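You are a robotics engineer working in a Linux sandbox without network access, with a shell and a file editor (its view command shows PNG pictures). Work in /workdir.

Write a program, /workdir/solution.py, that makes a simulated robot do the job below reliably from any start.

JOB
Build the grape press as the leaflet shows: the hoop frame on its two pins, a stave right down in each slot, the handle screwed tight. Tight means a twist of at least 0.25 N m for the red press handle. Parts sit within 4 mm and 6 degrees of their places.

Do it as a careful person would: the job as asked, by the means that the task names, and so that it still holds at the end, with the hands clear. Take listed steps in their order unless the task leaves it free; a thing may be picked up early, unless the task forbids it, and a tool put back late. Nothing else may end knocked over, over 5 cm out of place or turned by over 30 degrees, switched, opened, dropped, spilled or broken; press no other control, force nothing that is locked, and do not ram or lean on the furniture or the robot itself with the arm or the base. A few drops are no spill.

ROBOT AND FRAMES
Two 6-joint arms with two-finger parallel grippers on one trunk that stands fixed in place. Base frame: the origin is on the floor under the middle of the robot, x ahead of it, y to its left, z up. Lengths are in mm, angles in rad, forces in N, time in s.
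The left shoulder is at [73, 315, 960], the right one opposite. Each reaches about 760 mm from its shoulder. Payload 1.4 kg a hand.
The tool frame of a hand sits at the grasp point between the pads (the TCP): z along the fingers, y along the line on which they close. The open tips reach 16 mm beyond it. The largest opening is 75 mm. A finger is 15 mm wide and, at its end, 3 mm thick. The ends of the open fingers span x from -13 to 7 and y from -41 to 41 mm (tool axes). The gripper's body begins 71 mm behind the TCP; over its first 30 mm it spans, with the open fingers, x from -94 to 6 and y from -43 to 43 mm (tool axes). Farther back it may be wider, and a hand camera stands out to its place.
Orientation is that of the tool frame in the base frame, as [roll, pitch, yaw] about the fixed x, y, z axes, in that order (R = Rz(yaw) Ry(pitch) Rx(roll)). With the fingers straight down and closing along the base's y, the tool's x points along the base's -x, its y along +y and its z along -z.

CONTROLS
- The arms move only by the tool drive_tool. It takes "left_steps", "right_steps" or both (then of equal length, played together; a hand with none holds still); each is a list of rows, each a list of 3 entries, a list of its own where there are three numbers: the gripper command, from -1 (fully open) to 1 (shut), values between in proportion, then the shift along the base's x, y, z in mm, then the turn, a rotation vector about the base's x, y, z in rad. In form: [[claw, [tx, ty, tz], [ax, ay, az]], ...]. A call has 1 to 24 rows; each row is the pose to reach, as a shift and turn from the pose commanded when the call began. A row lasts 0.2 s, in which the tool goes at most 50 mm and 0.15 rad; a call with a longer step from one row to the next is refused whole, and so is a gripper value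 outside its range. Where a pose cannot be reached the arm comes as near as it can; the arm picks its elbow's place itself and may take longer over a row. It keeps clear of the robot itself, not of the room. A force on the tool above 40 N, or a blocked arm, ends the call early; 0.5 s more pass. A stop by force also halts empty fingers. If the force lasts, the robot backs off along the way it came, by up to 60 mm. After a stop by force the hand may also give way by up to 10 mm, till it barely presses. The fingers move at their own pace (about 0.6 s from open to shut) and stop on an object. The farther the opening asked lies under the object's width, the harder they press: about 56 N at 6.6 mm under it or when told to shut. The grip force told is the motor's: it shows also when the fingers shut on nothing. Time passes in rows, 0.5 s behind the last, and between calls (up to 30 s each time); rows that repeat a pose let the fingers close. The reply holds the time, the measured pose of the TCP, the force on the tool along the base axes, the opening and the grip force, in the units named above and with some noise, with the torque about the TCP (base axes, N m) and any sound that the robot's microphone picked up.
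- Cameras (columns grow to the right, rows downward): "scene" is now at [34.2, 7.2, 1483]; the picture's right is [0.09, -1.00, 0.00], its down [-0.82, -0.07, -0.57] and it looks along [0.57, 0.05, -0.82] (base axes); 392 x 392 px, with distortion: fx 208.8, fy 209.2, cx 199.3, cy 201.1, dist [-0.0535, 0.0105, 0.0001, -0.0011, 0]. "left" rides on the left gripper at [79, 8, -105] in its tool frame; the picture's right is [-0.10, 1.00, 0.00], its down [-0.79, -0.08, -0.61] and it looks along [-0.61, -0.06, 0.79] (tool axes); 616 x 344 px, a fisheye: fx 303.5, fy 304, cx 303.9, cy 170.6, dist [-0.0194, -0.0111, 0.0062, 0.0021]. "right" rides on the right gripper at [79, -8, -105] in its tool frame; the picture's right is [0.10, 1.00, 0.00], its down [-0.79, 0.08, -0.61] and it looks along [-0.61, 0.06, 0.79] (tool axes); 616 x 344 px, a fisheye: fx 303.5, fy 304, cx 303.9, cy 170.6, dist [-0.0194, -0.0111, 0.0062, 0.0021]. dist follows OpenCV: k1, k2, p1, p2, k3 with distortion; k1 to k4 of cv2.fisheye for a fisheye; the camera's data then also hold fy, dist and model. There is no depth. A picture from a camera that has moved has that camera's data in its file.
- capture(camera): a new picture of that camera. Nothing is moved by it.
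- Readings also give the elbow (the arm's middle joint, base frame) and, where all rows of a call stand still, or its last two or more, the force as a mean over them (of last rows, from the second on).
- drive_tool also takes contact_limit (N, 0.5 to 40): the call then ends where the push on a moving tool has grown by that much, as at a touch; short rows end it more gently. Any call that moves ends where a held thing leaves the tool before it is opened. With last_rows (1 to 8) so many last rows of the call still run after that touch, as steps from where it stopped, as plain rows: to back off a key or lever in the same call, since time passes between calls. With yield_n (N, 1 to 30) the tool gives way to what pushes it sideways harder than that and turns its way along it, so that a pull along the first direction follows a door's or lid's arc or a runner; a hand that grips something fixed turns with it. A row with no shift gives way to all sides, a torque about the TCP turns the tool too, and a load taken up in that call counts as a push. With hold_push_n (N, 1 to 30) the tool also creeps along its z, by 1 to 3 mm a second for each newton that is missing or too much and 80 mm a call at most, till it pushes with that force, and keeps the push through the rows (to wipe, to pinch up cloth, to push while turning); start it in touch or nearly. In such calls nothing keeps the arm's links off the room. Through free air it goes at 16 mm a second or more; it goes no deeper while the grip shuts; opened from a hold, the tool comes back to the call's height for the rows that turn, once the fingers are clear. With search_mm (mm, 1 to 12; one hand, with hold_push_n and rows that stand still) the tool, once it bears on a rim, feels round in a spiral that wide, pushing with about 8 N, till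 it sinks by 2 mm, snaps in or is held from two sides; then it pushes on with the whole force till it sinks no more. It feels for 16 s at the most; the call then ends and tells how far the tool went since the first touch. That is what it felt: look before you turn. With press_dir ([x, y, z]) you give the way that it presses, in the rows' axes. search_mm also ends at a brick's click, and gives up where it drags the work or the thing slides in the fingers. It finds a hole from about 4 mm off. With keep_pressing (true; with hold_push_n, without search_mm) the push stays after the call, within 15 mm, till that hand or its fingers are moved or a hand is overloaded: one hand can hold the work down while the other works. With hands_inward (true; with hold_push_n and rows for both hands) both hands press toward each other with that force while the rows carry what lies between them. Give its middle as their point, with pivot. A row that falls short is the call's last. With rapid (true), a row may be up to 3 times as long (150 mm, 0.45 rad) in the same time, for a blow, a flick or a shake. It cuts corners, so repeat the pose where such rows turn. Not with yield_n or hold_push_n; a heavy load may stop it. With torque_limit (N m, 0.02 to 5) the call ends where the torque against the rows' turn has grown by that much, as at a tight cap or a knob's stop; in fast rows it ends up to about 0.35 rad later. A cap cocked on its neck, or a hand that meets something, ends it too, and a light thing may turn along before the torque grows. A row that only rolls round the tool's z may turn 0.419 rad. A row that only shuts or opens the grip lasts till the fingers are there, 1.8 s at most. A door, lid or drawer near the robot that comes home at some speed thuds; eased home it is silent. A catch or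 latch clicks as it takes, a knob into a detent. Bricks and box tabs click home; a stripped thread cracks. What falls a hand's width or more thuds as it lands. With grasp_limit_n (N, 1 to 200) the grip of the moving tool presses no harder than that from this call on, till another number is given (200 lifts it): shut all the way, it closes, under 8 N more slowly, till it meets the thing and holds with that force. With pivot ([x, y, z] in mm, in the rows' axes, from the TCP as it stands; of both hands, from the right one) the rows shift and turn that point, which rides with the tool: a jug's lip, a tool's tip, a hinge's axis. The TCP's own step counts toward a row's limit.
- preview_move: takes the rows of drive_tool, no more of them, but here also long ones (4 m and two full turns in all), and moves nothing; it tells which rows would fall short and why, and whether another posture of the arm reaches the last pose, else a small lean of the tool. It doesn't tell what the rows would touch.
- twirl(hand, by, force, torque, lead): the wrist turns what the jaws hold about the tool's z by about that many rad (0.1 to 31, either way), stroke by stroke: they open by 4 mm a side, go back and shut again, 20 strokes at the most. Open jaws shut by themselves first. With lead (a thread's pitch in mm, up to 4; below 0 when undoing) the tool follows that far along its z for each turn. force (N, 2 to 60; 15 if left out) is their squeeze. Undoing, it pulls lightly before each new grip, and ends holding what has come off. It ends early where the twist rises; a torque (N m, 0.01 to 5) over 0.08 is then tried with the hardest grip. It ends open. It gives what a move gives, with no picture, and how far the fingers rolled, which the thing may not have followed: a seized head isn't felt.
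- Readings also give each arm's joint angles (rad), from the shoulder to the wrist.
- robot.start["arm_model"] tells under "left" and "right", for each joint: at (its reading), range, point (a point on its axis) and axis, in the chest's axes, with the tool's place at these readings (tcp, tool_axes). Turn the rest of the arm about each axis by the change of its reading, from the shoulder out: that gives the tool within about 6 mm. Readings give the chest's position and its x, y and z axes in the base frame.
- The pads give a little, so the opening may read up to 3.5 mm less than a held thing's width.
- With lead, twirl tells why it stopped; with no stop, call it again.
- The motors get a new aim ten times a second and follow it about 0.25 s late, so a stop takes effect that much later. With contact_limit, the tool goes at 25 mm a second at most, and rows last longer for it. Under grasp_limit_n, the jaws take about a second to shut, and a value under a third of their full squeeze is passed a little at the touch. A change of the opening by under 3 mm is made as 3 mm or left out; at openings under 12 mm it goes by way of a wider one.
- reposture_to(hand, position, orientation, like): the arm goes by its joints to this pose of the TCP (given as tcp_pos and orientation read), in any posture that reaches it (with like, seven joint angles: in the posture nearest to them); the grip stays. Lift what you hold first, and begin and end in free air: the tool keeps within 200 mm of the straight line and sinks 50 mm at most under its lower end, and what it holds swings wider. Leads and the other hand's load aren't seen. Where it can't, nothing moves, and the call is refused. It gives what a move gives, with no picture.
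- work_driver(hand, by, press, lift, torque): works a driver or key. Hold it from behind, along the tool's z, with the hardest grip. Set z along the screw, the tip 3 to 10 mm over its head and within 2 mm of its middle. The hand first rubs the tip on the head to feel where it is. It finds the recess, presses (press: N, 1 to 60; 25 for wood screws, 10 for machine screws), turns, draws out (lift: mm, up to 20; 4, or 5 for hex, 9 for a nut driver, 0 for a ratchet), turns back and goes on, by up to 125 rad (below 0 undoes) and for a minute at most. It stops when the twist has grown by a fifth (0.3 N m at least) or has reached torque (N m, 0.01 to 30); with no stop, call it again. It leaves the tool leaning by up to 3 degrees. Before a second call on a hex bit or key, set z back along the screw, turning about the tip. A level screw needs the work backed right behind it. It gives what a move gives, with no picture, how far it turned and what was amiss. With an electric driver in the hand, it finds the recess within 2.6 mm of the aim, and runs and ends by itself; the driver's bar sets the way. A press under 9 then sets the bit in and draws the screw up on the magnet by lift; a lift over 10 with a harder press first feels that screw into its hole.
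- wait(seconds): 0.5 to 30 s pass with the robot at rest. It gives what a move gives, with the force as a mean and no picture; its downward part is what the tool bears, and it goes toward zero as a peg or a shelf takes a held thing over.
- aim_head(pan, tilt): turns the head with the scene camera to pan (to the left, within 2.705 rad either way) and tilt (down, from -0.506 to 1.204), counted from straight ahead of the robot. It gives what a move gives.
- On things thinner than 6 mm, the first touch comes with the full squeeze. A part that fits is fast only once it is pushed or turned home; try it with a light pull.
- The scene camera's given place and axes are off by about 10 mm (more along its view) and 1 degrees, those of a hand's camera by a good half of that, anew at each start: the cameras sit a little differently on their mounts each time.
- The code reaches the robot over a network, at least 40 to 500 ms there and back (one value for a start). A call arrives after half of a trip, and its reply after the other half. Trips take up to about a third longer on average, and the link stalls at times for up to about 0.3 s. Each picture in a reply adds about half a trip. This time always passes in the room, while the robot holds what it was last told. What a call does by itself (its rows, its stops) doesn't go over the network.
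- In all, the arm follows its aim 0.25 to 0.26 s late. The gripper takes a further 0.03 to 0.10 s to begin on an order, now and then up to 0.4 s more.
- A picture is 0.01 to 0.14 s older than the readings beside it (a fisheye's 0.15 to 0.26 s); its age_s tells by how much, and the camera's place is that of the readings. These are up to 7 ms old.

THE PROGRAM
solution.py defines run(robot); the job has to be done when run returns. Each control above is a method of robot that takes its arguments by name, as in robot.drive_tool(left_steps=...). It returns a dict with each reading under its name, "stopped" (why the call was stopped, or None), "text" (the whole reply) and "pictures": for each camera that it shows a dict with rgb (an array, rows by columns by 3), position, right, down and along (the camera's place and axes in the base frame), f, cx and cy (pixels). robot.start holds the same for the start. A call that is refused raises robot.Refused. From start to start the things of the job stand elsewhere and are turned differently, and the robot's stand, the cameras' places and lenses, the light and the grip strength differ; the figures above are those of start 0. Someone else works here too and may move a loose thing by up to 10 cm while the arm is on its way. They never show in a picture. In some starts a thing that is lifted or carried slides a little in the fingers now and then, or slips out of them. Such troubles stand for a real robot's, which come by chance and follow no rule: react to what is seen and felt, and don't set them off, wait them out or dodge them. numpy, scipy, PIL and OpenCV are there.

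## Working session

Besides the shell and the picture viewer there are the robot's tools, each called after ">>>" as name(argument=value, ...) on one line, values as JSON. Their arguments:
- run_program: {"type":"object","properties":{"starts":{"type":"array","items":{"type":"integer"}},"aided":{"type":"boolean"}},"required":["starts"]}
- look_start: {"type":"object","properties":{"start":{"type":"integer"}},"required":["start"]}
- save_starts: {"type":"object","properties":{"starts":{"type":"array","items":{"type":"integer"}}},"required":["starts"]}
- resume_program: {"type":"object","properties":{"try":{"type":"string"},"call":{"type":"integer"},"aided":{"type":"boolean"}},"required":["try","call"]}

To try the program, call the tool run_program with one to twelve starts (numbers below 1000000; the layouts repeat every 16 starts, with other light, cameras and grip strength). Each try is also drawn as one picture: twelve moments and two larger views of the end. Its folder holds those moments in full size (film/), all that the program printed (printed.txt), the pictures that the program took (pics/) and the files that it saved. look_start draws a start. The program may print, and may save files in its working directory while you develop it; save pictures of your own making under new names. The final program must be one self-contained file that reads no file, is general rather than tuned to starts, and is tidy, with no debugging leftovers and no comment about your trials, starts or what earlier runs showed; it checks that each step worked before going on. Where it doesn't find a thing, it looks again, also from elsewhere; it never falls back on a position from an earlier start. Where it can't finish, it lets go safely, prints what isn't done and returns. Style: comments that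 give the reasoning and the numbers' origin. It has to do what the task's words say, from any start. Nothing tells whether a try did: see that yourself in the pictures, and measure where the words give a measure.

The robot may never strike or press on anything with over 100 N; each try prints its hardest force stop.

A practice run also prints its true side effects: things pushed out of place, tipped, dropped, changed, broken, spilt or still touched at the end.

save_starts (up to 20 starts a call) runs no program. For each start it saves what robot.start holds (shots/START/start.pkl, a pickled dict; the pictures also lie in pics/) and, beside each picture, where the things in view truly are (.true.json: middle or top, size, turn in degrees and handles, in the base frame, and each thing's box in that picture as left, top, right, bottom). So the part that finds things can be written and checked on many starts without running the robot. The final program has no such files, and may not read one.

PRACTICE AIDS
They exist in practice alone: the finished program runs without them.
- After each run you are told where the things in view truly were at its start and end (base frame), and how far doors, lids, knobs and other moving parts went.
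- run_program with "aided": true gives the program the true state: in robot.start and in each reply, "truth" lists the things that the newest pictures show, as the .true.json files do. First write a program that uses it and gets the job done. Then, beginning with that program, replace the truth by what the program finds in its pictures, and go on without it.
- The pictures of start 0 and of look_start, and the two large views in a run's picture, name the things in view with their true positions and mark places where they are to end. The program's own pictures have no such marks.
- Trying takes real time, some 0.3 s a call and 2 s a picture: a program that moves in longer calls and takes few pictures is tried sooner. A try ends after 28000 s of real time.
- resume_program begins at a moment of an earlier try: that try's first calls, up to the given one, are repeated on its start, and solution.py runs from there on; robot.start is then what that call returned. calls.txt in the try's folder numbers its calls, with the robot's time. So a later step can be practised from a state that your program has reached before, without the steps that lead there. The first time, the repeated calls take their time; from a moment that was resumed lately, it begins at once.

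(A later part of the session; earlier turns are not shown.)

```bash
cd /workdir && cat src/h_job.py
```

```text
# ----------------------------------------------------------------------------------------------
# The job
# ----------------------------------------------------------------------------------------------

BLOCKS = [(86.0, 0.0), (104.0, np.pi / 2), (122.0, 0.0)]  # heights and yaws: each part lies on the one before, the blocks crosswise
HANDLE_Z = 162.0  # the top of the collar
# Where a fingertip presses on a part that isn't down: how far from its middle, and how high.
PRESS_AT = {'strainer': (24.0, 3.4), 'board': (28.0, 15.4), 'block': (20.0, 18.0), 'collar': (13.0, 22.0), 'frame': (74.0, FRAME_TOP)}
# The job allows 4 mm and 6 degrees. Parts are put right from the first of these figures on, and refused beyond the second.
HIGH, ASKEW = (3.0, 4.0), (0.055, 0.075)
CRANK = np.array([-2.0, 0.0, 2.0])  # the spot of the shut fingers that bears on the handle's rod; nearer the tips they ride over it
CRANK_AT = 42.0  # from the spindle: between the hub and the ball


def misfit(part, place):
    """By how much a part stands higher than its place, leans, and is turned."""
    off = inv(place.local) @ part.local
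    return off[2, 3], np.linalg.norm(off[:2, 2]), wrap(bearing(off[:3, 0]), np.pi)


class Job(Mover):

    @property
    def base(self):
        return self.world.one('base')

    def survey(self):
        """Finds all parts with the head's camera, and sets each arm's camera right against them."""
        world = self.world
        for arm in self.arms:
            self.park(arm)
        world.discover(world.survey_view())
        for base, arm in itertools.product(world.all('base'), self.arms):
            self.back = base.at @ toward(world.ahead) + 20.0
            for _ in self.inspect(arm, base.at + 40.0 * UP, (380.0, 450.0, 520.0)):
                view, seen = world.look(arm, base)
                if base in seen:
                    world.discover(view)
                    break
        self.search()
        self.back = self.base.at @ toward(world.ahead) + 20.0
        self.top = np.concatenate([hull(world.table(surely=True))] + [body.footprint() for body in world.standing()])

    def best_shift(self):
        """Where to slide the base, and the small parts that lie in that way.

        The arm that takes the staves must reach all slots, which it does well up to 500 mm from the spindle and
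        hardly at 560. The other parts can be handed over if their arm is too far, but that takes time."""
        world, base = self.world, self.base
        shifts = np.r_[np.zeros((1, 3)), np.mgrid[-240.0:240.0:12.0, -240.0:240.0:12.0, 0:1].reshape(3, -1).T]
        spots, far = base.at + shifts, np.linalg.norm(shifts, axis=1)
        stave_arm = self.nearest_arm(world.one('rack').at)
        parts_arm = self.nearest_arm(np.mean([body.at for body in world.standing() if body.kind in SMALL], 0))
        cost = (2.0 * (np.maximum(stave_arm.distance(spots) - 485.0, 0.0) / 50.0) ** 2 + 1.2 * ramp(parts_arm.distance(spots), 505.0, 600.0)
                + 0.2 * (far > 0.0) + 0.002 * far)
        cost[(depth_in(self.top, spots) < PAN_RADIUS) & (far > 0.0)] = np.inf  # its feet stand under the rim
        hits = in_the_way(world, base, shifts, 20.0)
        best = np.argmin(cost + sum(np.where(hit, 0.25 if other.kind in SMALL else np.inf, 0.0) for other, hit in hits.items()))
        return shifts[best], [other for other, hit in hits.items() if hit[best]]

    def bring_base(self):
        base = self.base
        for _ in range(10):
            shift, blockers = self.best_shift()
            # A pull is good to about 15 mm, so a short one pays only at the end of the reach.
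            if np.linalg.norm(shift) < (25.0 if self.nearest_arm(base.at).distance(base.at) < 525.0 else 10.0):
                return
            if blockers:
                swept = hull([base.footprint() + along * shift[:2] + 16.0 * toward(a)[:2] for along in (0, 1) for a in yaws(90, 360)])
                if not (any(self.set_aside(part, None, [swept]) for part in blockers) or any(map(self.drag, blockers))):
                    raise Setback(f'there is no room for the {blockers[0].kind} that is in the way of the base')
            elif not self.pull(base, base.at + shift):
                raise Setback('the base cannot be pulled nearer')

    def loose(self, kind):
        return [part for part in self.world.all(kind) if part.parent is not self.base]

    def set_upright(self, kind):
        """Gets the parts of the kind that have fallen over on their feet again."""
        for _ in range(6):
            fallen = [part for part in self.loose(kind) if part.kind != kind]
            if not fallen:
                return
            (self.stand_up if kind == 'stave' else self.tip_over)(fallen[0])
        raise Setback(f'the {kind} does not stay upright')

    def install(self, kind, place, order):
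        """Brings a part of the kind to the place, unless one is there, and sees to it that it sits right."""
        if self.placed(kind, place) is None:
            if not self.loose(kind):
                raise Setback(f'no {kind} is to be found')
            self.set_upright(kind)
            for body in [self.base] + self.loose(kind):
                if body in self.world.unturned:
                    self.see(self.nearest_arm(body.at), body)
            self.put(self.fetch(sorted(self.loose(kind), key=order), place), place)
        self.put_right(self.placed(kind, place), place)

    def put_right(self, part, place):
        """Presses down or puts in anew a part that doesn't sit right."""
        if part not in self.world.sure:
            self.expect(part, place, wrap(part.yaw - bearing(pose_of(place)[:3, 0])))
            self.see(self.nearest_arm(part.at), part, hanging=place.entry - 10.0)
        for tries in range(6):
            high, tilt, _ = misfit(part, place)
            if high < HIGH[tries > 0] and tilt < (0.035 if part.kind == 'frame' else 0.07):  # the wide frame leans least
                return
            if tries % 3 < 2:
                self.press_down(part, place)
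            elif (grip := self.take(part, place)) is not None:
                self.put(grip, place)
        raise Setback(f'the {part.kind} does not sit right')

    def press_down(self, part, place):
        def options():
            inward = [bearing(arm.axis - part.at) for arm in self.arms]
            if part.kind == 'stave':
                points = [apply(part.T, [0.0, 0.0, STAVE_LENGTH])]
            else:
                points = [apply(part.T, PRESS_AT[part.kind][0] * toward(angle) + PRESS_AT[part.kind][1] * UP) for angle in yaws(180, 360)]
            return [(tilt, tips_at(point, angle + np.pi + swing, tilt), np.zeros(3))
                    for point in points for angle in inward for swing in (0.0, -0.6, 0.6) for tilt in TILTS[:9]]

        touched = self.touch(part, options, 0.0, ignore=[part])
        if touched is None:
            raise Setback(f'the {part.kind} stands too high and is out of reach')
        arm = touched[0]
        for force in (3.0, 6.0):
            arm.follow([arm.solve(arm.T)] * 3, wrench_of(-force * UP, arm.T[:3, :3] @ TIPS))
        arm.follow([arm.solve(arm.T)] * 2)
        arm.slide(45.0 * UP)
        self.expect(part, place, wrap(part.yaw - bearing(pose_of(place)[:3, 0])))
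        self.see(arm, part, hanging=place.entry - 10.0)

    def square(self, place):
        """Turns the block that is in the place about the spindle, by its end. The closing fingers alone take out 0.06 rad."""
        block, holds = self.placed('block', place), [Hold(0.0, x, 0.0, 10.0, 34.0, 45.0) for x in (-30.0, -35.0, -24.0, 29.0)]
        off = misfit(block, place)[2]
        rest = off - np.clip(off, -0.06, 0.06)
        touched = self.touch(self.base, lambda: [(0.5 * tilt, spun(pose_of(place), turn + rest) @ tool_on(hold, tilt), np.zeros(3))
                                                 for hold in holds for turn in BOTH_WAYS for tilt in TILTS[:-2]], holds[0].opening)
        if touched is None:
            return
        arm = touched[0]
        arm.open_to(holds[0].width - 2.0)
        with contextlib.suppress(Setback):  # at the end of the reach, what has been gained is kept
            if rest:
                arm.swing(self.base.at, -rest)
        arm.open_to(holds[0].opening)
        for carried_along in self.world.all('block'):
            if carried_along.parent is self.base and carried_along.at[2] > block.at[2]:
                self.world.put(carried_along, spun(carried_along.T, -off), self.base, doubt(0.6, 0.5, 0.3, 5.0))
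        self.expect(block, place)
        arm.rise(SPINDLE_TOP - 15.0 - place.local[2, 3])

    def on_spindle(self, kind, z, yaw=0.0):
        entry = SPINDLE_TOP + 10.0 - z
        return Place(self.base, upright(0.0, 0.0, z, yaw), entry, min(66.0, entry - 30.0), ALIKE[kind])

    def stack(self, kind, z, yaw=0.0):
        # The part nearest to the base is most in the way.
        self.install(kind, self.on_spindle(kind, z, yaw), lambda part: np.linalg.norm(part.at - self.base.at))

    def turn_of(self, place):
        """Looks by how much the block in the place has been turned out of it."""
        block, arm = self.placed('block', place), self.nearest_arm(self.base.at)
        self.world.put(block, spun(pose_of(place), misfit(block, place)[2]), self.base, doubt(0.6, 0.5, 0.3, 5.0))
        try:
            self.see(arm, block)
        except Setback:
            self.world.unturned.add(block)
            self.see(arm, block)
        return misfit(block, place)[2]

    def line_up(self, count):
        """Sees that so many blocks lie in line. Fingers pass close by them, and whatever turns one may turn the others."""
        places = [self.on_spindle('block', z, yaw) for z, yaw in BLOCKS[:count]]
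        suspect = bool(self.loose('stave'))
        for tries in range(8):
            offs = [0.0] + [self.turn_of(place) for place in places[:0:-1]][::-1]  # from the top down, for each hides the next
            # Walled in by the staves, the lowest shows only when well out of line. It is then sought only if the middle one has turned.
            suspect = suspect or abs(offs[1]) > ASKEW[1]
            if suspect:
                with contextlib.suppress(Setback):
                    offs[0] = self.turn_of(places[0])
            # The top block has the narrower limit, since the handle may yet turn it by 2 degrees.
            k = next((k for k, off in enumerate(offs) if abs(off) > ASKEW[tries > 0 or k < 2]), None)
            if k is None:
                return
            if (k, count) == (0, 3) and abs(offs[2] - offs[0]) > ASKEW[1]:  # the fingers get down only past a top block that is in line with it
                self.square(places[2]._replace(local=spun(places[2].local, offs[0])))
            else:
                self.square(places[k])
        raise Setback('the blocks do not stay in line')

    def set_block(self, k):
        self.stack('block', *BLOCKS[k])
        self.line_up(k + 1)

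    def seat_frame(self):
        self.world.unturned.add(self.base)  # the pins leave little room for an error in its yaw
        place = Place(self.base, upright(0.0, 0.0, PAN_FLOOR), SPINDLE_TOP + 11.0 - PAN_FLOOR, 0.0, BOTH_WAYS, 5.5)
        self.install('frame', place, id)
        # On its pins the frame has the base's yaw, and shows it far better than the spout does.
        riders = {part: part.T for part in self.world.bodies if part.parent is self.base}
        self.base.place(spun(self.base.T, misfit(self.world.one('frame'), place)[2]))
        for part, T in riders.items():
            part.place(T, self.base)

    def set_stave(self, slot):
        # The staves nearest to the base are kept for last: only they may be within reach of both arms.
        self.install('stave', slots(self.base)[slot], lambda part: -np.linalg.norm(part.at - self.base.at))

    def start_handle(self):
        """Sets the handle on the spindle's tip and turns it on, pressing lightly, as far as the wrist goes."""
        place = Place(self.base, upright(0.0, 0.0, HANDLE_Z), SPINDLE_TOP + 10.0 - HANDLE_Z, 10.0, ANY_WAY)
        if self.placed('handle', place) is not None:
            return
        self.set_upright('handle')
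        grip = self.fetch([self.world.one('handle')], place)
        arm, room = grip.arm, Room(self.world, grip.arm)

        def cost(turn):
            poses = [self.tool_over(grip._replace(place_turn=turn), place, lift) for lift in (8.0, place.entry)]
            return awkwardness(arm, poses) if room.gap(poses[0], grip.hold.opening) > 3.0 else np.inf

        limit = cost(grip.place_turn) + 0.7
        last, first = (list(itertools.takewhile(lambda turn: cost(turn) <= limit, grip.place_turn + way * yaws(5, 65)))[-1] for way in (-1, 1))
        self.enter(grip._replace(place_turn=first), place, 20.0)  # it comes to rest on the thread after 16 mm
        on = shifted(arm.pose_at(arm.aim), -arm.shortfall()[2] * UP)
        about = upright(*self.base.at)
        with contextlib.suppress(Setback):  # once on the thread, it must not be lifted again
            arm.follow([arm.aim] + [arm.solve(spun(about, -turn) @ inv(about) @ on) for turn in np.arange(0.0, first - last, 0.075)], wrench_of(-3.0 * UP))
            arm.follow([arm.aim])
        here = upright(0.0, 0.0, arm.load.at[2] - TABLE_Z, arm.load.yaw - self.base.yaw)
        self.let_go(grip._replace(place_turn=0.0), place._replace(local=here, entry=0.0))

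    def crank_pose(self, arm, angle, z, tilt):
        R = tool_axes(bearing(self.base.at - arm.axis), tilt)
        return pose(R, self.base.at + CRANK_AT * toward(angle) + (z + HANDLE_ARM_Z) * UP - R @ CRANK)

    def crank_angle(self, arm):
        return bearing(apply(arm.T, CRANK) - self.base.at)

    def engage(self):
        """Lowers shut fingers midway between the rods, behind the one that runs away from the arm or to its left.
        Returns the arm, the fingers' angle about the spindle and their tilt."""
        handle, arm = self.world.one('handle'), self.nearest_arm(self.base.at)
        if handle in self.world.unturned:
            self.see(arm, handle)
        z, heading, room = handle.local[2, 3], bearing(self.base.at - arm.axis), Room(self.world, arm, ignore=[handle, *self.arms])
        # At about 40 degrees the hand's body passes over the hub, and its camera over the staves.
        for tilt in np.radians([40, 35, 45, 30, 50, 25]):
            circle = [self.crank_pose(arm, angle, HANDLE_Z, tilt) for angle in yaws(30, 360)]
            if awkwardness(arm, circle) < 1.0 and min(room.gap(T, 0.0) for T in circle) > 3.0:
                break
        else:
            raise Setback('the fingers cannot go round the spindle')
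        angle = heading + 0.2 + (handle.yaw - heading - 0.2) % np.pi + np.pi / 2
        self.travel(arm, self.crank_pose(arm, angle, z + 45.0, tilt), 0.0)
        if arm.slide(-45.0 * UP, insist=2.0)[2] < -5.0:
            arm.slide(45.0 * UP)
            self.world.unturned.add(handle)
            raise Setback('the fingers came down on the handle')
        return arm, angle, tilt

    def engaged(self, arm, z):
        """Whether the fingers are still on the circle on which they bear on a rod of the handle at the height z."""
        spot = apply(arm.T, CRANK) - self.base.at
        return abs(np.hypot(*spot[:2]) - CRANK_AT) < 10.0 and spot[2] - z - HANDLE_ARM_Z < 7.5

    def disengage(self, arm, tilt):
        handle, angle = self.world.one('handle'), self.crank_angle(arm)
        z = handle.local[2, 3]
        arm.follow([arm.solve(self.crank_pose(arm, angle + back, z, tilt)) for back in (0.0, 0.0, 0.2, 0.4)])
        arm.slide(45.0 * UP)
        self.world.unturned.add(handle)
        self.see(arm, handle)

    def follow_handle(self, arm, z):
        """The rod lies about 0.35 rad ahead of the middle of the fingers that push it."""
        handle = self.world.one('handle')
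        self.world.put(handle, upright(*self.base.at[:2], TABLE_Z + z, self.crank_angle(arm) - 0.35), self.base, doubt(0.5, 2.5, 0.7, 12.0))

    def run_down(self):
        """Cranks the handle round with the fingers till it stalls on the collar. The thread's pitch is 2 mm."""
        handle = self.world.one('handle')
        arm, angle, tilt = self.engage()
        heading, z = bearing(self.base.at - arm.axis), handle.local[2, 3]
        for eighth in range(1, 8 * 10):
            angles, z = angle - np.pi / 16 * np.arange(1, 5), max(z - 0.25, HANDLE_Z)
            # 2 N turn the free handle. Pulled toward the arm, the leaning fingers would ride up without a push down.
            forces = [2.0 * toward(a - np.pi / 2) for a in angles]
            arm.follow([arm.solve(self.crank_pose(arm, a, z, tilt)) for a in angles],
                       np.array([wrench_of(f + np.tan(tilt) * min(f @ toward(heading), 0.0) * UP) for f in forces]))
            angle = angles[-1]
            stalled = wrap(self.crank_angle(arm) - angle) > 0.45  # running free, they lag by 0.15 at most
            if stalled or eighth % 8 == 0:
                self.follow_handle(arm, z)
            if stalled:
                break
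            if eighth % 8 == 0:
                self.world.look(arm, handle)
                z = handle.local[2, 3]
        self.disengage(arm, tilt)
        if not stalled or abs(handle.local[2, 3] - HANDLE_Z) > 2.5:
            raise Setback('the handle has not come down on the collar')

    def tighten(self):
        """Pushes the rod with 12 N at 42 mm: twice the twist that is asked for, and too little to slide the base."""
        handle = self.world.one('handle')
        arm, angle, tilt = self.engage()
        angles = angle - np.linspace(0.0, np.pi / 2 - 0.35, 9)
        arm.follow([arm.solve(self.crank_pose(arm, a, HANDLE_Z, tilt)) for a in angles])
        angle = angles[-1]
        forces, before = [3.0, 6.0, 8.0, 10.0, 11.0, 12.0, 12.0, 12.0], np.nan
        while forces and self.engaged(arm, HANDLE_Z):
            force = forces.pop(0)
            arm.follow([arm.solve(self.crank_pose(arm, angle, HANDLE_Z, tilt))] * 2, wrench_of(force * toward(angle - 0.35 - np.pi / 2)))
            before, angle = angle, self.crank_angle(arm)
        held = self.engaged(arm, HANDLE_Z) and abs(wrap(angle - before)) < 0.08
        self.follow_handle(arm, HANDLE_Z)
        self.disengage(arm, tilt)
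        if not held or abs(handle.local[2, 3] - HANDLE_Z) > 2.5:
            raise Setback('the handle did not stand up to the push')

    def screw_tight(self):
        self.run_down()
        self.tighten()

    def steps(self):
        return ([('survey', self.survey, ()), ('base', self.bring_base, ()),
                 ('strainer', self.stack, ('strainer', 34.0)), ('board', self.stack, ('board', 56.0))]
                + [(f'block {k + 1}', self.set_block, (k,)) for k in range(3)]
                + [('frame', self.seat_frame, ()), ('blocks in line', self.line_up, (3,))]
                + [(f'stave {k + 1}', self.set_stave, (k,)) for k in range(12)]
                + [('blocks in line', self.line_up, (3,)), ('collar', self.stack, ('collar', 140.0)), ('handle', self.start_handle, ()),
                   ('handle tight', self.screw_tight, ())])

    def withdraw(self):
        for arm in self.arms:
            if arm not in self.parked:
                self.free_hand(arm)
        for arm in self.arms:
            self.park(arm)

    def recover(self):
        """Frees the hands, and finds anew what is not where it was."""
        world, world.wanted = self.world, LOOSE
        self.withdraw()
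        view, seen = world.look(None)
        world.sure -= {body for body in world.standing() if body not in seen}
        world.discover(view)
        self.search()
        self.seek_staves(pockets(world.one('rack')))
        self.seek_staves(slots(self.base))
        if not self.loose('stave'):  # one that has fallen on the table is best seen and reached when the rack is empty
            world.wanted = LOOSE + ('stave',) * len(POCKETS)
            world.discover(view)
            self.search()

    def attempt(self, name, step, arguments):
        """Does a step, with a fresh start after each setback. Returns whether it is done."""
        for tries, lean in enumerate(LEANS):
            self.world.lean = lean
            try:
                if tries and self.top is not None:
                    self.recover()
                step(*arguments)
                return True
            except Exception as trouble:  # foreseen or not, the safe way on is to put down, look and begin anew
                print(f'{name}: {trouble}')
        return False


def run(robot):
    job = Job(robot)
    steps = job.steps()
    left = [name for name, _, _ in itertools.dropwhile(lambda step: job.attempt(*step), steps)]
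    try:
        job.withdraw()
    except Setback as setback:
        print(f'withdrawing: {setback}')
    print('Not done: ' + ', '.join(left) if left else 'The press is built.')
```

```bash
cd /workdir && cat src/e_world.py
```

```text
# ----------------------------------------------------------------------------------------------
# What is where
# ----------------------------------------------------------------------------------------------

class Filter:
    """One Kalman filter over the errors of everything that is placed. A picture measures one thing against another."""

    def __init__(self):
        self.P, self.slots = np.zeros((0, 0)), {}

    def reset(self, member, covariance):
        """Gives a member a fresh doubt about its place on its parent."""
        if member not in self.slots:
            self.slots[member] = slice(len(self.P), len(self.P) + len(covariance))
            self.P = block_diag(self.P, covariance)
        slot = self.slots[member]
        self.P[slot, :] = self.P[:, slot] = 0.0
        self.P[slot, slot] = covariance

    def drop(self, member):
        gone = self.slots.pop(member, slice(0, 0))
        self.P, size = np.delete(np.delete(self.P, gone, 0), gone, 1), gone.stop - gone.start
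        self.slots = {other: slot if slot.start < gone.start else slice(slot.start - size, slot.stop - size) for other, slot in self.slots.items()}

    def widen(self, member, covariance):
        self.P[self.slots[member], self.slots[member]] += covariance

    def own_doubt(self, member):
        return self.P[self.slots[member], self.slots[member]]

    def relative(self, body, other):
        """The steps of the body against the other per unit of each error, and their covariance."""
        H = np.zeros((6, len(self.P)))
        for sign, member in ((1.0, body), (-1.0, other)):
            while member is not None:
                if member in self.slots:
                    lever = np.eye(6)
                    lever[:3, 3:] = np.cross(np.eye(3), body.at - member.at).T
                    H[:, self.slots[member]] += sign * lever @ member.slopes()
                member = member.parent
        return H, H @ self.P @ H.T + doubt(0.15, 0.15, 0.05, 0.05)

    def absorb(self, H, before, step, after):
        """Takes in a measured step that has narrowed the covariance from before to after."""
        gain = np.linalg.solve(before, H @ self.P).T
        self.P = self.P - gain @ (before - after) @ gain.T
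        self.P = (self.P + self.P.T) / 2
        change = gain @ step
        for member, slot in self.slots.items():
            member.correct(change[slot])

    def drift(self, arm, kept):
        """An arm's local error is partly another after it has moved."""
        rest = slice(self.slots[arm].stop - 6, self.slots[arm].stop)
        self.P[rest, :] *= kept
        self.P[:, rest] *= kept
        self.P[rest, rest] += np.diag((1.0 - kept ** 2) * REST_ERROR ** 2)
        arm.correct(np.r_[np.zeros(len(ERROR_SIZE) - 6), (kept - 1.0) * arm.errors[-6:]])


LOOSE = ('base', 'rack', 'frame', 'board', 'strainer', 'block', 'block', 'block', 'collar', 'handle')  # large ones first
SMALL = ('strainer', 'board', 'block', 'collar', 'handle')
ENOUGH_POINTS = 35  # fewer edge points than this match by chance too often
PROP_DOUBT = doubt(0.0, 2.0, 2.0, 0.0)  # what is added for a stave that doesn't lie flat
WOOD_MATCH = 0.6  # where a stave or a block is missing, its neighbours' edges still match up to half of its own


def doubt_in_fingers(part, held, slide, swing, give):
    """The covariance of a part that is held at this pose. It can slide and swing along the pads; across them
    they give a little, though not to a light stave."""
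    give *= 0.15 if part.kind == 'stave' else 1.0
    return carried(np.diag([slide, 0.35, slide, give, swing, give]) ** 2, held[:3, 3] - PINCH)


def propped(T, eye, angle):
    """The pose of a lying stave with one end raised by the angle toward the eye, from where it then looks much the same."""
    foot = apply(T, [-STAVE_LENGTH / 2, 0.0, 0.0])
    along = Rotation.from_rotvec(angle * unit(np.cross(T[:3, 0], eye - foot))).apply(T[:3, 0])
    return pose(rot_z(bearing(along)) @ rot_y(-np.arcsin(along[2])), foot + along * STAVE_LENGTH / 2)


def is_propped(T):
    return T[2, 0] > 0.01


def guesses(kind, T, view):
    """The poses that a part may have whose footprint shows at T."""
    if kind == 'lying stave' and view.fisheye:  # one end may have come to rest on the pan or the rack
        return [T] + [propped(spun(T, turn), view.at, angle) for turn in BOTH_WAYS for angle in np.arange(0.25, 1.0, 0.12)]
    return [spun(T, turn) for turn in {'lying collar': yaws(20, 360), 'lying handle': BOTH_WAYS}.get(kind, (0.0,))]


class World:
    """The two arms, their cameras and the parts."""

    def __init__(self, robot):
        self.robot, self.filter, self.bodies, self.eyes, self.teal = robot, Filter(), [], {}, {}
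        self.arms = [Arm(robot, side, self.note) for side in ARM_AXIS]
        self.ahead = robot.start['head pan, tilt'][0]  # the head starts out facing the job
        self.tops, self.top_view = {'table': np.zeros((0, 2)), 'teal': np.zeros((0, 2))}, None
        self.sure, self.ghosts = set(), []  # bodies that a hand's camera has confirmed, and ones it has disproved
        self.unturned = set()  # bodies whose features have yet to tell their yaw
        self.wanted, self.dropped = LOOSE, set()  # the names of the parts to be sought on the table, and of those that have had a fall
        self.lean = LEANS[0]  # the tilt of the fingers that is preferred
        for arm in self.arms:
            self.filter.reset(arm, np.diag(ERROR_SIZE ** 2))
            # Large as the single errors are, they leave the tool within some millimetres of its reading.
            H, before = self.filter.relative(arm, None)
            self.filter.absorb(H, before, np.zeros(6), np.linalg.inv(np.linalg.inv(before) + np.linalg.inv(doubt(7.0, 7.0, 90, 90))))

    def note(self, reply):
        for arm in self.arms:
            before = arm.q
            arm.read(reply)
            way = np.linalg.norm(arm.q - before)
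            if way > 0.003:
                self.filter.drift(arm, 0.9 * np.exp(-way / 0.8))

    def all(self, name):
        return [body for body in self.bodies if body.name == name]

    def one(self, name):
        return self.all(name)[0]

    def put(self, body, T, parent, covariance):
        """Notes a body's new place."""
        if body not in self.bodies:
            self.bodies.append(body)
        body.place(T, parent)
        self.filter.reset(body, covariance)
        self.sure.discard(body)

    def forget(self, body):
        self.bodies = [other for other in self.bodies if not other.rides_on(body)]
        self.filter.drop(body)

    def screens(self):
        return self.bodies + [arm.hand for arm in self.arms]

    def capture(self, arm=None):
        """A picture from an arm's camera, or from the head's."""
        name = arm.side if arm else 'scene'
        reply = self.robot.capture(camera=name)
        view = View(reply['pictures'][name], self.teal.get(name))
        self.teal.setdefault(name, view.teal)
        told = inv(forward(name, arm.q)) @ view.given if arm else view.given
        if name not in self.eyes:
            self.eyes[name] = Placed()
            self.eyes[name].place(arm.T @ told if arm else told, arm)
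            axes = np.kron(np.eye(2), told[:3, :3])  # a camera's given place errs most along its view
            self.filter.reset(self.eyes[name], axes @ (doubt(4.0, 9.0, 0.4, 0.4) if arm else doubt(10.0, 16.0, 0.9, 0.9)) @ axes.T)
        view.place(self.eyes[name].T, self.eyes[name])
        return view

    def try_fit(self, view, group):
        """The share of a rigid group's edges that can be matched, and what the filter would learn from that."""
        H, before = self.filter.relative(group[0], view)
        match, after = track(view, group, self.screens(), before)
        step, group[0].step = group[0].step, np.zeros(6)
        return match * (sum(body.seen for body in group) >= 15), (H, before, step, after)

    def loosen(self, body, view):
        """Allows for a mishap: a load that slid or swung between the pads, a thing nudged, an arm off its model."""
        if body.parent is view.parent.parent and body.kind == 'stave':  # the holding hand's camera cannot tell a swing
            self.filter.widen(body, block_diag(16.0 * np.outer(body.local[:3, 2], body.local[:3, 2]), np.zeros((3, 3))))
        elif body.parent in self.arms:
            self.filter.widen(body, doubt_in_fingers(body, body.local, 4.0, 0.14, 0.02))
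        else:
            self.filter.widen(body, doubt(3.0, 0.0, 0.0, 1.5) if body.parent is None else doubt(1.0, 3.0, 1.5, 4.0))
            if body.parent is None and view.parent.parent is not None:
                self.filter.widen(view.parent.parent, block_diag(np.zeros((len(ERROR_SIZE) - 6,) * 2), doubt(2.5, 1.5, 0.2, 0.2)))

    def measure(self, view, group):
        """Fits a rigid group and, if enough of its edges match, learns from it. Returns whether they did.
        A good fit matches 0.55 to 1 of them, a chance one about 0.3."""
        match, lesson = self.try_fit(view, group)
        if match < 0.85 and group[0] in self.filter.slots:
            kept = self.filter.P.copy()
            self.loosen(group[0], view)
            looser = self.try_fit(view, group)
            if looser[0] > max(match, 0.4) + 0.06:
                match, lesson = looser
            else:
                self.filter.P = kept
        group[0].match = match
        if match > 0.4:
            self.filter.absorb(*lesson)
        return match > 0.4

    def measure_mount(self, view, hand):
        """Open fingers show how a camera sits on its mount. Over 0.8 of their edges match; half, if only one finger is found."""
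        kept = self.filter.P.copy()
        for _ in range(3):
            match, lesson = self.try_fit(view, [hand])
            if match > 0.7:
                return self.filter.absorb(*lesson)
            self.filter.widen(view.parent, 2.0 * self.filter.own_doubt(view.parent))
        self.filter.P = kept

    def group(self, body):
        """The body, and what rides on it at a well-known place."""
        riders = [other for other in self.bodies if other is not body and other.rides_on(body)]
        return [body] + [other for other in riders if np.trace(self.filter.own_doubt(other)[:3, :3]) < 12.0]

    def in_sight(self, view, body, share, riders=2):
        """Whether more than that share of the edge points are in sight, of the body itself or of so many of its riders."""
        shows = (len(visible_edges(view, part, self.screens())[0]) > share * len(part.shape.edges_from(apply(inv(part.T), view.at))[0])
                 for part in self.group(body))
        return next(shows) or riders in itertools.accumulate(shows)

    def look(self, arm, *singles, hanging=0.0):
        """Takes a picture and learns from all that stands near on the table, then from each of the singles, which
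        may hang that far over their places. What has moved is sought round about. Returns the view and what was seen."""
        view = self.capture(arm)
        if arm and arm.width > OPEN - 1.0:
            self.measure_mount(view, arm.hand)
        near = [body for body in self.standing()
                if (arm is None or np.linalg.norm(body.at - view.at) < 620.0) and self.in_sight(view, body, 0.12, riders=1)]
        near.sort(key=lambda body: -body.shape.box[1, 0] / np.linalg.norm(body.at - view.at))
        groups = {body: [b for b in self.group(body) if b is body or b not in singles] for body in near}
        places = {body: apply(inv(view.T), body.at) for body in near
                  if (body not in singles or len(self.lies(view, body)) == 1) and self.measure(view, groups[body])}
        for body, was in places.items():
            off = np.linalg.norm(apply(inv(view.T), body.at) - was)
            if off > 0.012 * np.linalg.norm(was):  # a later fit has found the camera to be elsewhere
                self.filter.widen(body, doubt(off, 0.0, 0.0, 1.0))
                self.measure(view, groups[body])
        seen = [body for body in near
                if body in places or (self.in_sight(view, body, 0.25) and self.locate(view, body, body.at, 130.0))]
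        for body in singles:
            if body.parent is not None:
                self.find_height(view, body, hanging)
                if (self.orient(view, body) if body in self.unturned else self.measure(view, [body])) and body.seen >= ENOUGH_POINTS:
                    seen.append(body)
            elif body in self.unturned and body in seen and not self.orient(view, body):
                seen.remove(body)
        if arm:
            self.sure.update(body for body in seen if body in singles or (body.match > 0.55 and self.in_sight(view, body, 0.3)))
        return view, seen

    def find_height(self, view, body, most):
        """Lifts a body, by up to most, if it fits clearly better there. Upright edges alone would fit at any height."""
        home, lifts, matches = body.T, np.arange(0.0, most, 6.0), []
        for lift in lifts:
            body.place(shifted(home, lift * UP), body.parent)
            matches.append(self.try_fit(view, [body])[0] * (lift == 0.0 or body.seen >= 50))
        better = len(lifts) and max(matches) > max(matches[0] + 0.1, 0.7)
        body.place(shifted(home, lifts[np.argmax(matches)] * UP) if better else home, body.parent)

    def lies(self, view, body):
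        """The ways in which a body may lie on the table, as far as the view can tell them apart."""
        if body.name in ('collar', 'handle') and body.name in self.dropped and view.fisheye:
            return [way + body.name for way in ('', 'lying ', 'upturned ')]
        return ['lying stave' if body.name == 'stave' else body.kind]

    def gap_beside(self, body):
        """How far a body is from the nearest other thing on the table."""
        return min(other.shape.distance(apply(inv(other.T) @ body.T, body.shape.points)).min() for other in self.standing() if other is not body)

    def likeliest(self, view, body, riders, middle, radius):
        """Seeks a body on the table by its colour, and checks the likely places by their edges. Returns the best: (match, pose)."""
        group, screens = [body] + riders, [other for other in self.screens() if not other.rides_on(body)]
        former, best, merit = body.T, (0.0, None), 0.2
        rough = doubt(9.0, 1.5, 0.4, 7.0)
        shape = SHAPES['full rack'] if body.kind == 'rack' and len(riders) > 8 else body.shape
        for score, T in find(view, shape, screens + self.ghosts * (not view.fisheye), middle, radius, self.table()):
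            for guess in guesses(body.kind, T, view):
                body.place(guess)
                search(view, group, screens + group, doubt(16.0, 1.5, 0.4, 8.0) if len(body.shape.points) > 200 else rough)
                match = track(view, group, screens + group, rough / 9.0 + PROP_DOUBT * is_propped(guess))[0]
                rests = not is_propped(guess) or abs(self.gap_beside(body)) < 4.0
                if rests and match > (0.6 if view.fisheye and body.name in (*SMALL, 'stave') else 0.45) and score * match > merit:
                    best, merit = (match, body.T if is_propped(guess) else upright(*body.at[:2], TABLE_Z, body.yaw)), score * match
        body.place(former)
        return best

    def locate(self, view, body, middle, radius):
        """Seeks a body within the radius of the middle, in each way that it may lie. Returns whether it is found."""
        riders = [other for other in self.bodies if other is not body and other.rides_on(body)]
        found = [(0.0, None, body.kind)]
        for kind in self.lies(view, body):
            body.kind, body.shape = kind, SHAPES[kind]
            found.append((*self.likeliest(view, body, riders, middle, radius), kind))
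        _, best, kind = max(found, key=lambda entry: entry[0])
        body.kind, body.shape = kind, SHAPES[kind]
        if best is None:
            return False
        self.put(body, best, None, doubt(12.0, 0.2, 0.05, 6.0) + PROP_DOUBT * is_propped(best))
        H, before = self.filter.relative(body, view)
        self.filter.absorb(H, before, np.zeros(6), np.linalg.inv(np.linalg.inv(before) + np.linalg.inv(doubt(3.0, 6.0, 90, 90))))
        self.measure(view, [body] + riders)
        if body.kind in ('base', 'frame'):
            self.unturned.add(body)
        return True

    def orient(self, view, body):
        """Tries a body's features at every yaw. If one stands out, the body is turned to it. Returns whether it was."""
        shape, former, yaws_found, merits = SHAPES[body.kind + ' features'], body.T, [], []
        slight = doubt(0.7, 0.3, 0.1, 0.4 * np.degrees(shape.turns[1]))
        for turn in shape.turns:
            body.place(spun(former, turn), body.parent)
            features = Body('features', shape, body.T)
            # A block is wood on wood, so only its edges tell, and half of them match anyhow.
            contrast = (track(view, [features], self.screens(), slight)[0] ** 3 if body.kind == 'block'
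                        else search(view, [features], self.screens(), slight, tries=60))
            if contrast > 0.1:
                fit(view, [features], self.screens(), slight, 2.0)
            yaws_found.append(features.yaw)
            merits.append(contrast * features.match * ramp(features.seen, 0.0, 25.0))
        best = np.argmax(merits)
        others = np.abs(wrap(shape.turns - shape.turns[best], shape.turns[-1] + shape.turns[1])) > 0.3
        if merits[best] < 0.15 + 1.5 * np.max(merits * others):  # in plain sight they give about 0.5, at a wrong yaw under 0.1
            body.place(former, body.parent)
            return False
        body.place(spun(former, yaws_found[best] - bearing(former[:3, 0])), body.parent)
        self.filter.reset(body, doubt(4.0, 0.2, 0.05, 3.0) if body.parent is None else doubt(0.5, 2.5, 0.7, 3.0))
        self.unturned.discard(body)
        return self.measure(view, self.group(body))

    def survey_view(self):
        """A picture from the head's camera. It adds to two outlines: of all that may be the table top, and of what surely is."""
        view = self.top_view = self.capture()
        for stuff, known in self.tops.items():
            plain = cv2.morphologyEx((view.stuff[stuff] > 0.6).astype(np.uint8), cv2.MORPH_OPEN, np.ones((3, 3)))
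            labels = cv2.connectedComponents(cv2.dilate(plain, np.ones((2, 2))))[1] * plain
            top = np.argmax(np.bincount(labels.ravel(), (view.stuff['teal'] * plain).ravel()))  # a sunlit floor may make a larger patch
            self.tops[stuff] = hull(np.r_[known, np.argwhere(labels == top)[:, ::-1]])
        return view

    def table(self, surely=False):
        """The table top's outline, by the head camera's place as it is now known."""
        return self.top_view.on_level(self.tops['teal' if surely else 'table'], TABLE_Z)

    def standing(self):
        return [body for body in self.bodies if body.parent is None]

    def missing(self):
        return list((Counter(self.wanted) - Counter(body.name for body in self.bodies)).elements())

    def discover(self, view):
        """Seeks all that hasn't been found yet."""
        for kind in self.missing():
            middle = self.one('base').at if self.all('base') else 550.0 * toward(self.ahead)
            body = Body(kind, SHAPES[kind], np.eye(4))
            staves = [Body('stave', SHAPES['stave'], pocket, body) for pocket in POCKETS if kind == 'rack']
            self.bodies += staves
            if self.locate(view, body, middle, 640.0):
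                for stave in staves:
                    self.put(stave, stave.T, body, doubt(0.8, 0.3, 1.0, 2.0))
            else:
                self.forget(body)


# ----------------------------------------------------------------------------------------------
# Keeping clear
# ----------------------------------------------------------------------------------------------

def eased(rows):
    """Shares of a way that takes so many rows at full pace. It ends slowly, for the arm trails and would cut corners."""
    return 0.5 - 0.5 * np.cos(np.linspace(0.0, np.pi, int(1.3 * rows) + 3 if rows > 1e-4 else 0)[1:])


def off_trunk(P):
    """How far points lie from the robot's own plinth and the arms' posts. The sizes are from preview_move, with 10 mm added."""
    x, y, z = P[:, 0], np.abs(P[:, 1]), P[:, 2]
    return np.minimum(np.max([x - 184.0, y - 448.0, z - 859.0], 0), np.maximum(np.hypot(x - 60.0, y - 300.0) - 62.0, z - 993.0))


class Room:
    """What stands in an arm's way at this moment."""
    AMPLE = 25.0  # gaps are told up to this

    def __init__(self, world, arm, ignore=()):
        self.arm = arm
        self.things = [body for body in world.screens() if not any(body.rides_on(other) for other in (arm, *ignore))]
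        self.backs = [inv(body.T) for body in self.things]
        self.middles = np.reshape([body.middle for body in self.things], (-1, 3))
        self.radii = np.array([np.linalg.norm(np.ptp(body.shape.box, axis=0)) / 2 for body in self.things])

    def gap(self, T, width, load=None):
        """The least gap around the hand at the pose T, around a load that it holds, and around the forearm."""
        spheres = hand_spheres(round(width))
        if load is not None:
            points = apply(load.local, load.shape.points[::2])
            spheres = np.r_[spheres, np.c_[points, np.zeros(len(points))]]
        forearm = np.linspace(*links(self.arm.side, joints_for(self.arm.side, T))[:2], 9)
        P, radii = apply(T, spheres[:, :3]), spheres[:, 3]
        return min(self.gap_around(P, radii), np.min(off_trunk(P) - radii), self.gap_around(forearm, np.full(9, 50.0)))

    def gap_around(self, P, radii):
        gap = min(self.AMPLE, np.min(P[:, 2] - radii) - TABLE_Z)
        low, high = (P - radii[:, None]).min(0), (P + radii[:, None]).max(0)
        apart = np.linalg.norm(self.middles - np.clip(self.middles, low, high), axis=1) - self.radii
        for k in np.flatnonzero(apart < gap):
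            shape, local = self.things[k].shape, apply(self.backs[k], P)
            near = np.max(np.maximum(shape.box[0] - local, local - shape.box[1]), 1) - radii < gap
            if near.any():
                gap = min(gap, np.min(shape.distance(local[near]) - radii[near]))
        return gap

    def raised(self, q, level):
        """The joints with the tool lifted to the level, and drawn in as far as that needs."""
        T = forward(self.arm.side, q)
        if T[2, 3] >= level:
            return q
        for inward in np.arange(0.0, 200.0, 10.0):
            up = joints_for(self.arm.side, shifted(T, (level - T[2, 3]) * UP - inward * toward(q[0])))
            if up[2] > LOWEST[2] + 0.05:
                break
        return np.clip(up, LOWEST, HIGHEST)

    def low_stretch(self, goal, width, pace=35.0):
        """The first part of the way to the goal's joints, at the present height, up to 30 mm before that gets tight."""
        arm, start = self.arm, forward(self.arm.side, self.arm.aim)

        def at(share):
            T = forward(arm.side, arm.aim + (goal - arm.aim) * share)
            return joints_for(arm.side, shifted(T, (start[2, 3] - T[2, 3]) * UP))

        def clear(share):
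            return leeway(at(share)) > 0.02 and self.gap(arm.pose_at(at(share)), width, arm.load) > 22.0

        far = np.linalg.norm(forward(arm.side, at(1.0))[:3, 3] - start[:3, 3]) + 1.0
        last = max(max(itertools.takewhile(clear, np.linspace(0.0, 1.0, 41)), default=0.0) - 30.0 / far, 0.0)
        return [arm.aim] + [at(last * share) for share in eased(max(last * far / pace, np.abs(at(last) - arm.aim).max() / 0.11))]

    def route(self, goal, width, pace=35.0):
        """A clear path to the goal's joints: up, across by the joints at the lowest level that is free, and down.
        If there is none, the margin shrinks; rather than stay stuck, the soft arm may even brush something."""
        arm = self.arm
        ends = [arm.pose_at(q) for q in (arm.aim, goal)]
        tight = [min(0.6 * gap, gap) - 1.5 for gap in (self.gap(T, width, arm.load) for T in ends)]
        low = [forward(arm.side, q)[2, 3] for q in (arm.aim, goal)]
        for margin, level in itertools.product((1.0, 0.4, -0.15), TABLE_Z + np.array([0.0, 100.0, 150.0, 200.0, 240.0, 280.0, 320.0, 360.0])):
            start, end = self.raised(arm.aim, level), self.raised(goal, level)
            far = np.linalg.norm(step_between(forward(arm.side, start), forward(arm.side, end))[:3])
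            path = ([self.raised(arm.aim, z) for z in low[0] + (level - low[0]) * eased((level - low[0]) / pace)]
                    + [start + (end - start) * share for share in eased(max(far / pace, np.abs(end - start).max() / 0.11))]
                    + [self.raised(goal, z) for z in level + (low[1] - level) * eased((level - low[1]) / pace)])
            between = [(a + b) / 2 for a, b in zip(path, path[1:])]
            for T in map(arm.pose_at, path[::-1] + between):
                # Near the ends, and straight over them, the gap may be somewhat smaller than it is there.
                away = [np.linalg.norm((T[:3, 3] - end[:3, 3]) * [0.2, 0.2, 0.01]) for end in ends]
                if self.gap(T, width, arm.load) < min(margin * 18.0, *np.add(tight, away) - 3.0 * (1.0 - margin)):
                    break
            else:
                return path
        raise Setback(f'no clear way for the {arm.side} arm')
```

```bash
cd /workdir && grep -n "=====" runs/078_start254/log.txt; awk '/===== *7|=====.*frame/{f=1} f' runs/078_start254/log.txt | grep -v "^ *File\|^    \|^$" | cut -c1-200 | head -n 80; grep -n "def placed" -A12 src/g_hands.py
```

```text
1:   0.0 c0 ===== 0 survey
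21:  54.9 c17 ===== 1 base
22:  54.9 c17 ===== 2 strainer
41:  90.2 c37 ===== 3 board
60: 131.8 c58 ===== 4 block 1
88: 197.6 c90 ===== 5 block 2
113: 234.4 c112 ===== 6 block 3
143: 303.4 c144 ===== 7 frame
183: 391.7 c182 ===== 8 blocks in line
422: 584.1 c268 ===== FAIL
 303.4 c144 ===== 7 frame
 303.4 c145   orient base False -94 -> -94 0.00 vs 0.00 0.3s
 303.4 c145 look 40 left hand:0.95(0.0) base:0.73/653(0.1,0.0) handl:0.91/145(0.1,0.0)
 309.4 c146   settle left 1 at [388.9  60.6 968.5] miss [-0.4  0.1 -0.4] [ 1.6  2.8 -1.5] lag [-0.6  1.   1.6  0.4  0.5 -0.5]
 309.4 c147   orient base False -94 -> -94 0.00 vs 0.00 0.3s
 309.4 c147 look 41 left hand:0.95(0.0) base:0.69/746(0.7,0.0) fram:0.66/317(0.2,0.0) handl:0.90/145(0.3,0.0)
 313.8 c148   settle left 1 at [380.2  41.7 968.2] miss [-0.3  0.1 -0.1] [-1.  -2.5 -1.6] lag [-0.8 -4.3  8.2 -6.4  1.3 -0.8]
 313.8 c149   orient base False -94 -> -94 0.00 vs 0.00 0.4s
 313.8 c149 look 42 left hand:0.96(0.0) base:0.71/709(0.7,0.1) fram:0.62/931(0.4,0.1) handl:0.91/120(0.5,0.0) coll:0.79/89(0.2,0.0)
 319.4 c150   settle left 1 at [405.   74.1 966.7] miss [-1.1  0.7  1.3] [-2.9  1.7 -2.1] lag [ 1.6 -6.   5.4  0.  -4.5 -2.5]
 319.4 c151   orient base True -94 -> -94 0.65 vs 0.00 0.8s
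 319.4 c151 look 43 left hand:0.96(0.0) base:0.69/741(0.7,0.1) handl:0.84/144(0.7,0.1) base:0.69/739(0.1,0.1)
 319.4 c152 look 44 left hand:0.96(0.0) base:0.70/739(0.0,0.0) handl:0.87/144(0.1,0.0)
 325.8 c153   settle left 1 at [450.7 310.4 906.7] miss [ 0.2 -0.4 -0.2] [1.1 0.  0.2] lag [-1.8 -0.1  2.  -2.9  2.3  1.5]
 325.8 c154   orient frame True -2 -> 88 0.54 vs 0.05 0.6s
 325.8 c154 look 45 left hand:0.93(0.0) fram:0.65/962(0.7,0.2) base:0.79/498(0.7,0.0) fram:0.69/1008(0.1,0.1)
 325.8 c154 grip frame left hold [  0.5 -34.   58.9  63.   16.   28.    0. ] tilt 52 turns 180 0 0.5s
 333.1 c155   settle left 1 at [560.3 348.6 873.9] miss [-0.4  1.  -0.9] [0.8 1.9 4.9] lag [ 2.2 -0.8  4.2 -3.6  2.   1.9]
 333.1 c156 look 46 left fram:0.75/525(1.9,0.4) base:0.64/577(1.5,0.2)
 336.3 c157   settle left 1 at [557.6 347.9 845.3] miss [2.2 0.5 2.7] [ 3.6 -7.8  2.3] lag [-1.  -4.3 -2.4 -5.6  1.4  4.1]
 336.3 c158 look 47 left fram:0.68/610(1.7,0.1) rack:0.80/41(0.4,0.0) base:0.68>>0.80/364(2.7,0.7)
 339.0 c159   settle left 1 at [560.2 349.4 849.7] miss [-0.5  0.2 -1.7] [ 0.4 -6.6  1.2] lag [  1.7  -4.4  16.6 -17.9  -2.3  -0.7]
 340.7 c160   slide [ -0.  -0. -30.] short [-0.6 -1.  -1.1] F [-1.2, 0.0, 0.9] lag [-1.  -1.4  8.1 -7.9 -2.   0. ]
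 341.9 c161   grip 0.0 -> 16.8 at [560.6 348.5 820.3]
 343.8 c162   slide [ 0.  0. 55.] short [0.2 1.8 1.6] F [0.2, -0.4, -5.5] lag [-0.8 -6.1 -0.9  2.4 14.2 -7.1]
 343.8 c163 look 48 left base:0.51/323(4.9,0.4) fram:0.65/505(2.2,1.8)
 353.3 c166   settle left 2 at [ 500.9   62.  1012.8] miss [-0.9 -0.4 -0.4] [ 1.5  2.3 -1. ] lag [ 0.4 -1.6  1.8  2.3 -2.2 -0.6]
 361.1 c168   settle right 2 at [ 291.4 -102.4 1106.2] miss [ 0.2  0.  -2.1] [-8.1  2.8  0.4] lag [ 2.3  4.3  2.6  0.6 -4.6  0.6]
 361.1 c168   watcher far 391 across 0.98 elev 35
 361.1 c169 look 49 left handl:0.66/131(2.0,0.2) fram:0.67/527(0.2,0.1)
 361.1 c170 look 50 right hand:0.97(0.0) base:0.81/559(3.1,0.1) fram:0.80/933(2.1,0.1)
 366.5 c172   settle left 2 at [ 502.4   65.6 1013. ] miss [-0.9 -0.2 -0.4] [-0.8 -2.   1.9] lag [-1.2 -5.4  9.7 -7.9  1.7  3.1]
 368.4 c173   slide [ -0.  -0. -26.] short [-0.7 -0.4 -1.3] F [0.6, -0.3, -3.7] lag [-0.6  0.6  3.8 -1.9 -2.6 -1.6]
 372.1 c174   slide [  -0.   -0. -131.] short [ 1.2  0.3 -0.9] F [-0.9, 0.5, -3.5] lag [  0.6   3.7  -0.9  -3.6  -1.  -15.2]
 374.8 c176   grip 21.5 -> 21.6 at [501.1  66.5 855.3]
 378.1 c178 look 51 left handl:0.73/142(0.9,0.1) !fram:0.00/0(0.0,0.0)
 391.7 c181   settle left 1 at [401.6  58.8 941.6] miss [-1.2  1.7 -0.9] [2.1 3.  2.1] lag [ 1.7 -4.2  9.8 -1.5  0.2 -0.2]
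 391.7 c182 look 52 left hand:0.92(0.0) base:0.46>>0.60/515(1.4,3.8) handl:0.91/144(0.3,0.1) coll:0.75/88(1.0,0.1) fram:0.63/693(0.7,2.6)
 391.7 c182 MISFIT frame high 0.4 tilt 0.1 turn -2.6 xy [-0.3  0.3]
 391.7 c182 MISFIT frame high 0.4 tilt 0.1 turn -2.6 xy [-0.3  0.3]
 391.7 c182 ===== 8 blocks in line
 391.7 c182 MISFIT block high 0.0 tilt 0.1 turn 3.2 xy [-0.  -0.2]
 391.7 c183 look 53 left hand:0.92(0.0) base:0.61/1050(0.1,0.0) handl:0.91/144(0.2,0.0) coll:0.80/88(0.4,0.0) bloc:0.77/152(0.6,0.2)
 391.7 c183 MISFIT block high 0.2 tilt 0.1 turn 3.2 xy [-0.1 -0.4]
 391.7 c183 MISFIT block high -0.2 tilt 0.1 turn 2.9 xy [-0.5 -0.3]
 391.7 c184 look 54 left hand:0.91(0.0) base:0.64/1110(0.1,0.0) handl:0.90/144(0.2,0.0) coll:0.76/88(0.3,0.0) bloc:0.83/93(0.5,1.0)
 391.7 c184 MISFIT block high 0.1 tilt 0.2 turn 3.8 xy [-0.3 -0.3]
 391.7 c184 MISFIT block high 1.3 tilt 0.8 turn 2.2 xy [ 0.5 -1.1]
 391.7 c185 look 55 left hand:0.91(0.0) base:0.66/1129(0.1,0.0) handl:0.92/144(0.1,0.0) coll:0.76/88(0.2,0.0) bloc:0.37>>0.65/77(12.8,1.1)
 391.7 c185 MISFIT block high 12.4 tilt 0.6 turn 3.1 xy [1.4 2.7]
 391.7 c185 MISFIT block high 0.2 tilt 0.1 turn 3.2 xy [-0.  -0.4]
 391.7 c185 touch ('right', array([442.1,   2.6, 889.5]), 'tilt 25', array([0., 0., 0.]))
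 416.5 c189   settle right 2 at [443.    3.5 935.3] miss [-0.9 -0.9 -0.8] [-6.7  3.   0.4] lag [ 0.9  1.4 -0.4  5.7 -3.5  0.6]
 416.5 c190 look 56 right base:0.67/771(1.6,0.2) rack:0.68/229(0.3,0.0)
 419.6 c191   settle right 1 at [440.8   1.9 933.7] miss [ 0.5 -0.3  0.8] [ 2.6 -2.  -1.5] lag [-1.4 -2.8  2.6 -3.   0.8 -0.3]
 421.5 c192   slide [ -0.  -0. -45.] short [-0.6 -0.9 -0.4] F [0.6, 0.6, 0.3] lag [-1.  -2.8  6.3 -1.9  0.8  0.2]
 422.8 c193   grip 32.0 -> 33.6 at [441.8   2.5 889.8]
 424.1 c194   grip 45.0 -> 44.7 at [441.4   2.4 888.8]
 425.8 c195 MISFIT block high 0.0 tilt 0.0 turn -0.0 xy [-0.  0.]
 425.8 c196 look 57 left hand:0.96(0.0) rack:0.78/903(0.5,0.0) !bloc:0.00/0(0.0,0.0)
 442.4 c200   settle left 2 at [382.6  73.5 984.2] miss [-2.1  0.7 -1.4] [ 3.1  1.4 -4.1] lag [-2.5 -5.5 11.2 -2.5  1.  -2.3]
 442.4 c201 look 58 left hand:0.95(0.0) base:0.58/921(1.2,0.1) handl:0.92/145(0.7,0.1) bloc:0.79/152(0.5,0.7)
 442.4 c201 MISFIT block high 0.2 tilt 0.1 turn 0.6 xy [ 0.3 -0.2]
 442.4 c201 MISFIT block high 0.1 tilt 0.2 turn 3.9 xy [-0.3 -0.3]
 442.4 c202 look 59 left hand:0.95(0.0) base:0.62/985(0.2,0.0) handl:0.92/145(0.1,0.0) bloc:0.74/91(0.5,0.3)
 442.4 c202 MISFIT block high 0.0 tilt 0.2 turn 4.0 xy [-0.2 -0.4]
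 442.4 c202 PRINT blocks in line: 'NoneType' object has no attribute 'local'
 442.4 c202 Traceback (most recent call last):
AttributeError: 'NoneType' object has no attribute 'local'
 452.2 c206 look 60 scene rack:0.65/1846(0.5,0.1) base:0.65/1667(0.2,0.0) handl:0.83/150(0.3,0.1) coll:0.79/90(0.2,0.0)
 452.2 c206 MISFIT block high 0.2 tilt 0.1 turn 0.7 xy [ 0.3 -0.2]
 452.2 c207 look 61 left hand:0.96(0.0) rack:0.79/905(0.8,0.1) !bloc:0.00/0(0.0,0.0)
 461.4 c209   settle left 2 at [383.9  72.1 983.5] miss [-3.2  1.6 -0.7] [ 1.4  6.3 -2.4] lag [-0.1 -8.7 11.7  2.1 -3.3 -1.4]
 461.4 c210 look 62 left hand:0.93(0.0) base:0.62/889(0.4,0.0) handl:0.90/145(0.6,0.1) bloc:0.80/152(0.5,0.1)
 461.4 c210 MISFIT block high 0.3 tilt 0.1 turn 0.7 xy [ 0.3 -0.2]
 461.4 c210 MISFIT block high 0.0 tilt 0.2 turn 4.0 xy [-0.2 -0.4]
 461.4 c211 look 63 left hand:0.94(0.0) base:0.61/953(0.2,0.0) handl:0.90/145(0.1,0.0) bloc:0.75/91(0.5,0.3)
 461.4 c211 MISFIT block high 0.0 tilt 0.2 turn 4.1 xy [-0.2 -0.4]
 461.4 c211 PRINT blocks in line: 'NoneType' object has no attribute 'local'
 461.4 c211 Traceback (most recent call last):
80:    def placed(self, kind, place):
81-        """The part that is in the place, or None."""
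82-        apart = {part: np.abs(part.local[:3, 3] - place.local[:3, 3]) for part in self.world.all(kind) if part.parent is place.parent}
83-        return next((part for part, d in apart.items() if max(d[:2]) < 15.0 and (kind != 'block' or d[2] < 9.0)), None)
84-
85-    def sight(self, arm, part):
86-        """Looks at a part that is about to be touched. Returns how far it is from where it was thought to be."""
87-        kind, was = part.kind, apply(inv(arm.T) @ part.T, part.shape.box)
88-        self.world.filter.widen(part, doubt(1.0, 0.0, 0.0, 1.0))
89-        seen = self.world.look(arm, part)[1]
90-        there = part in seen or (part.parent in seen and part.seen < ENOUGH_POINTS)
91-        if not there:
92-            self.world.sure.discard(part)
```

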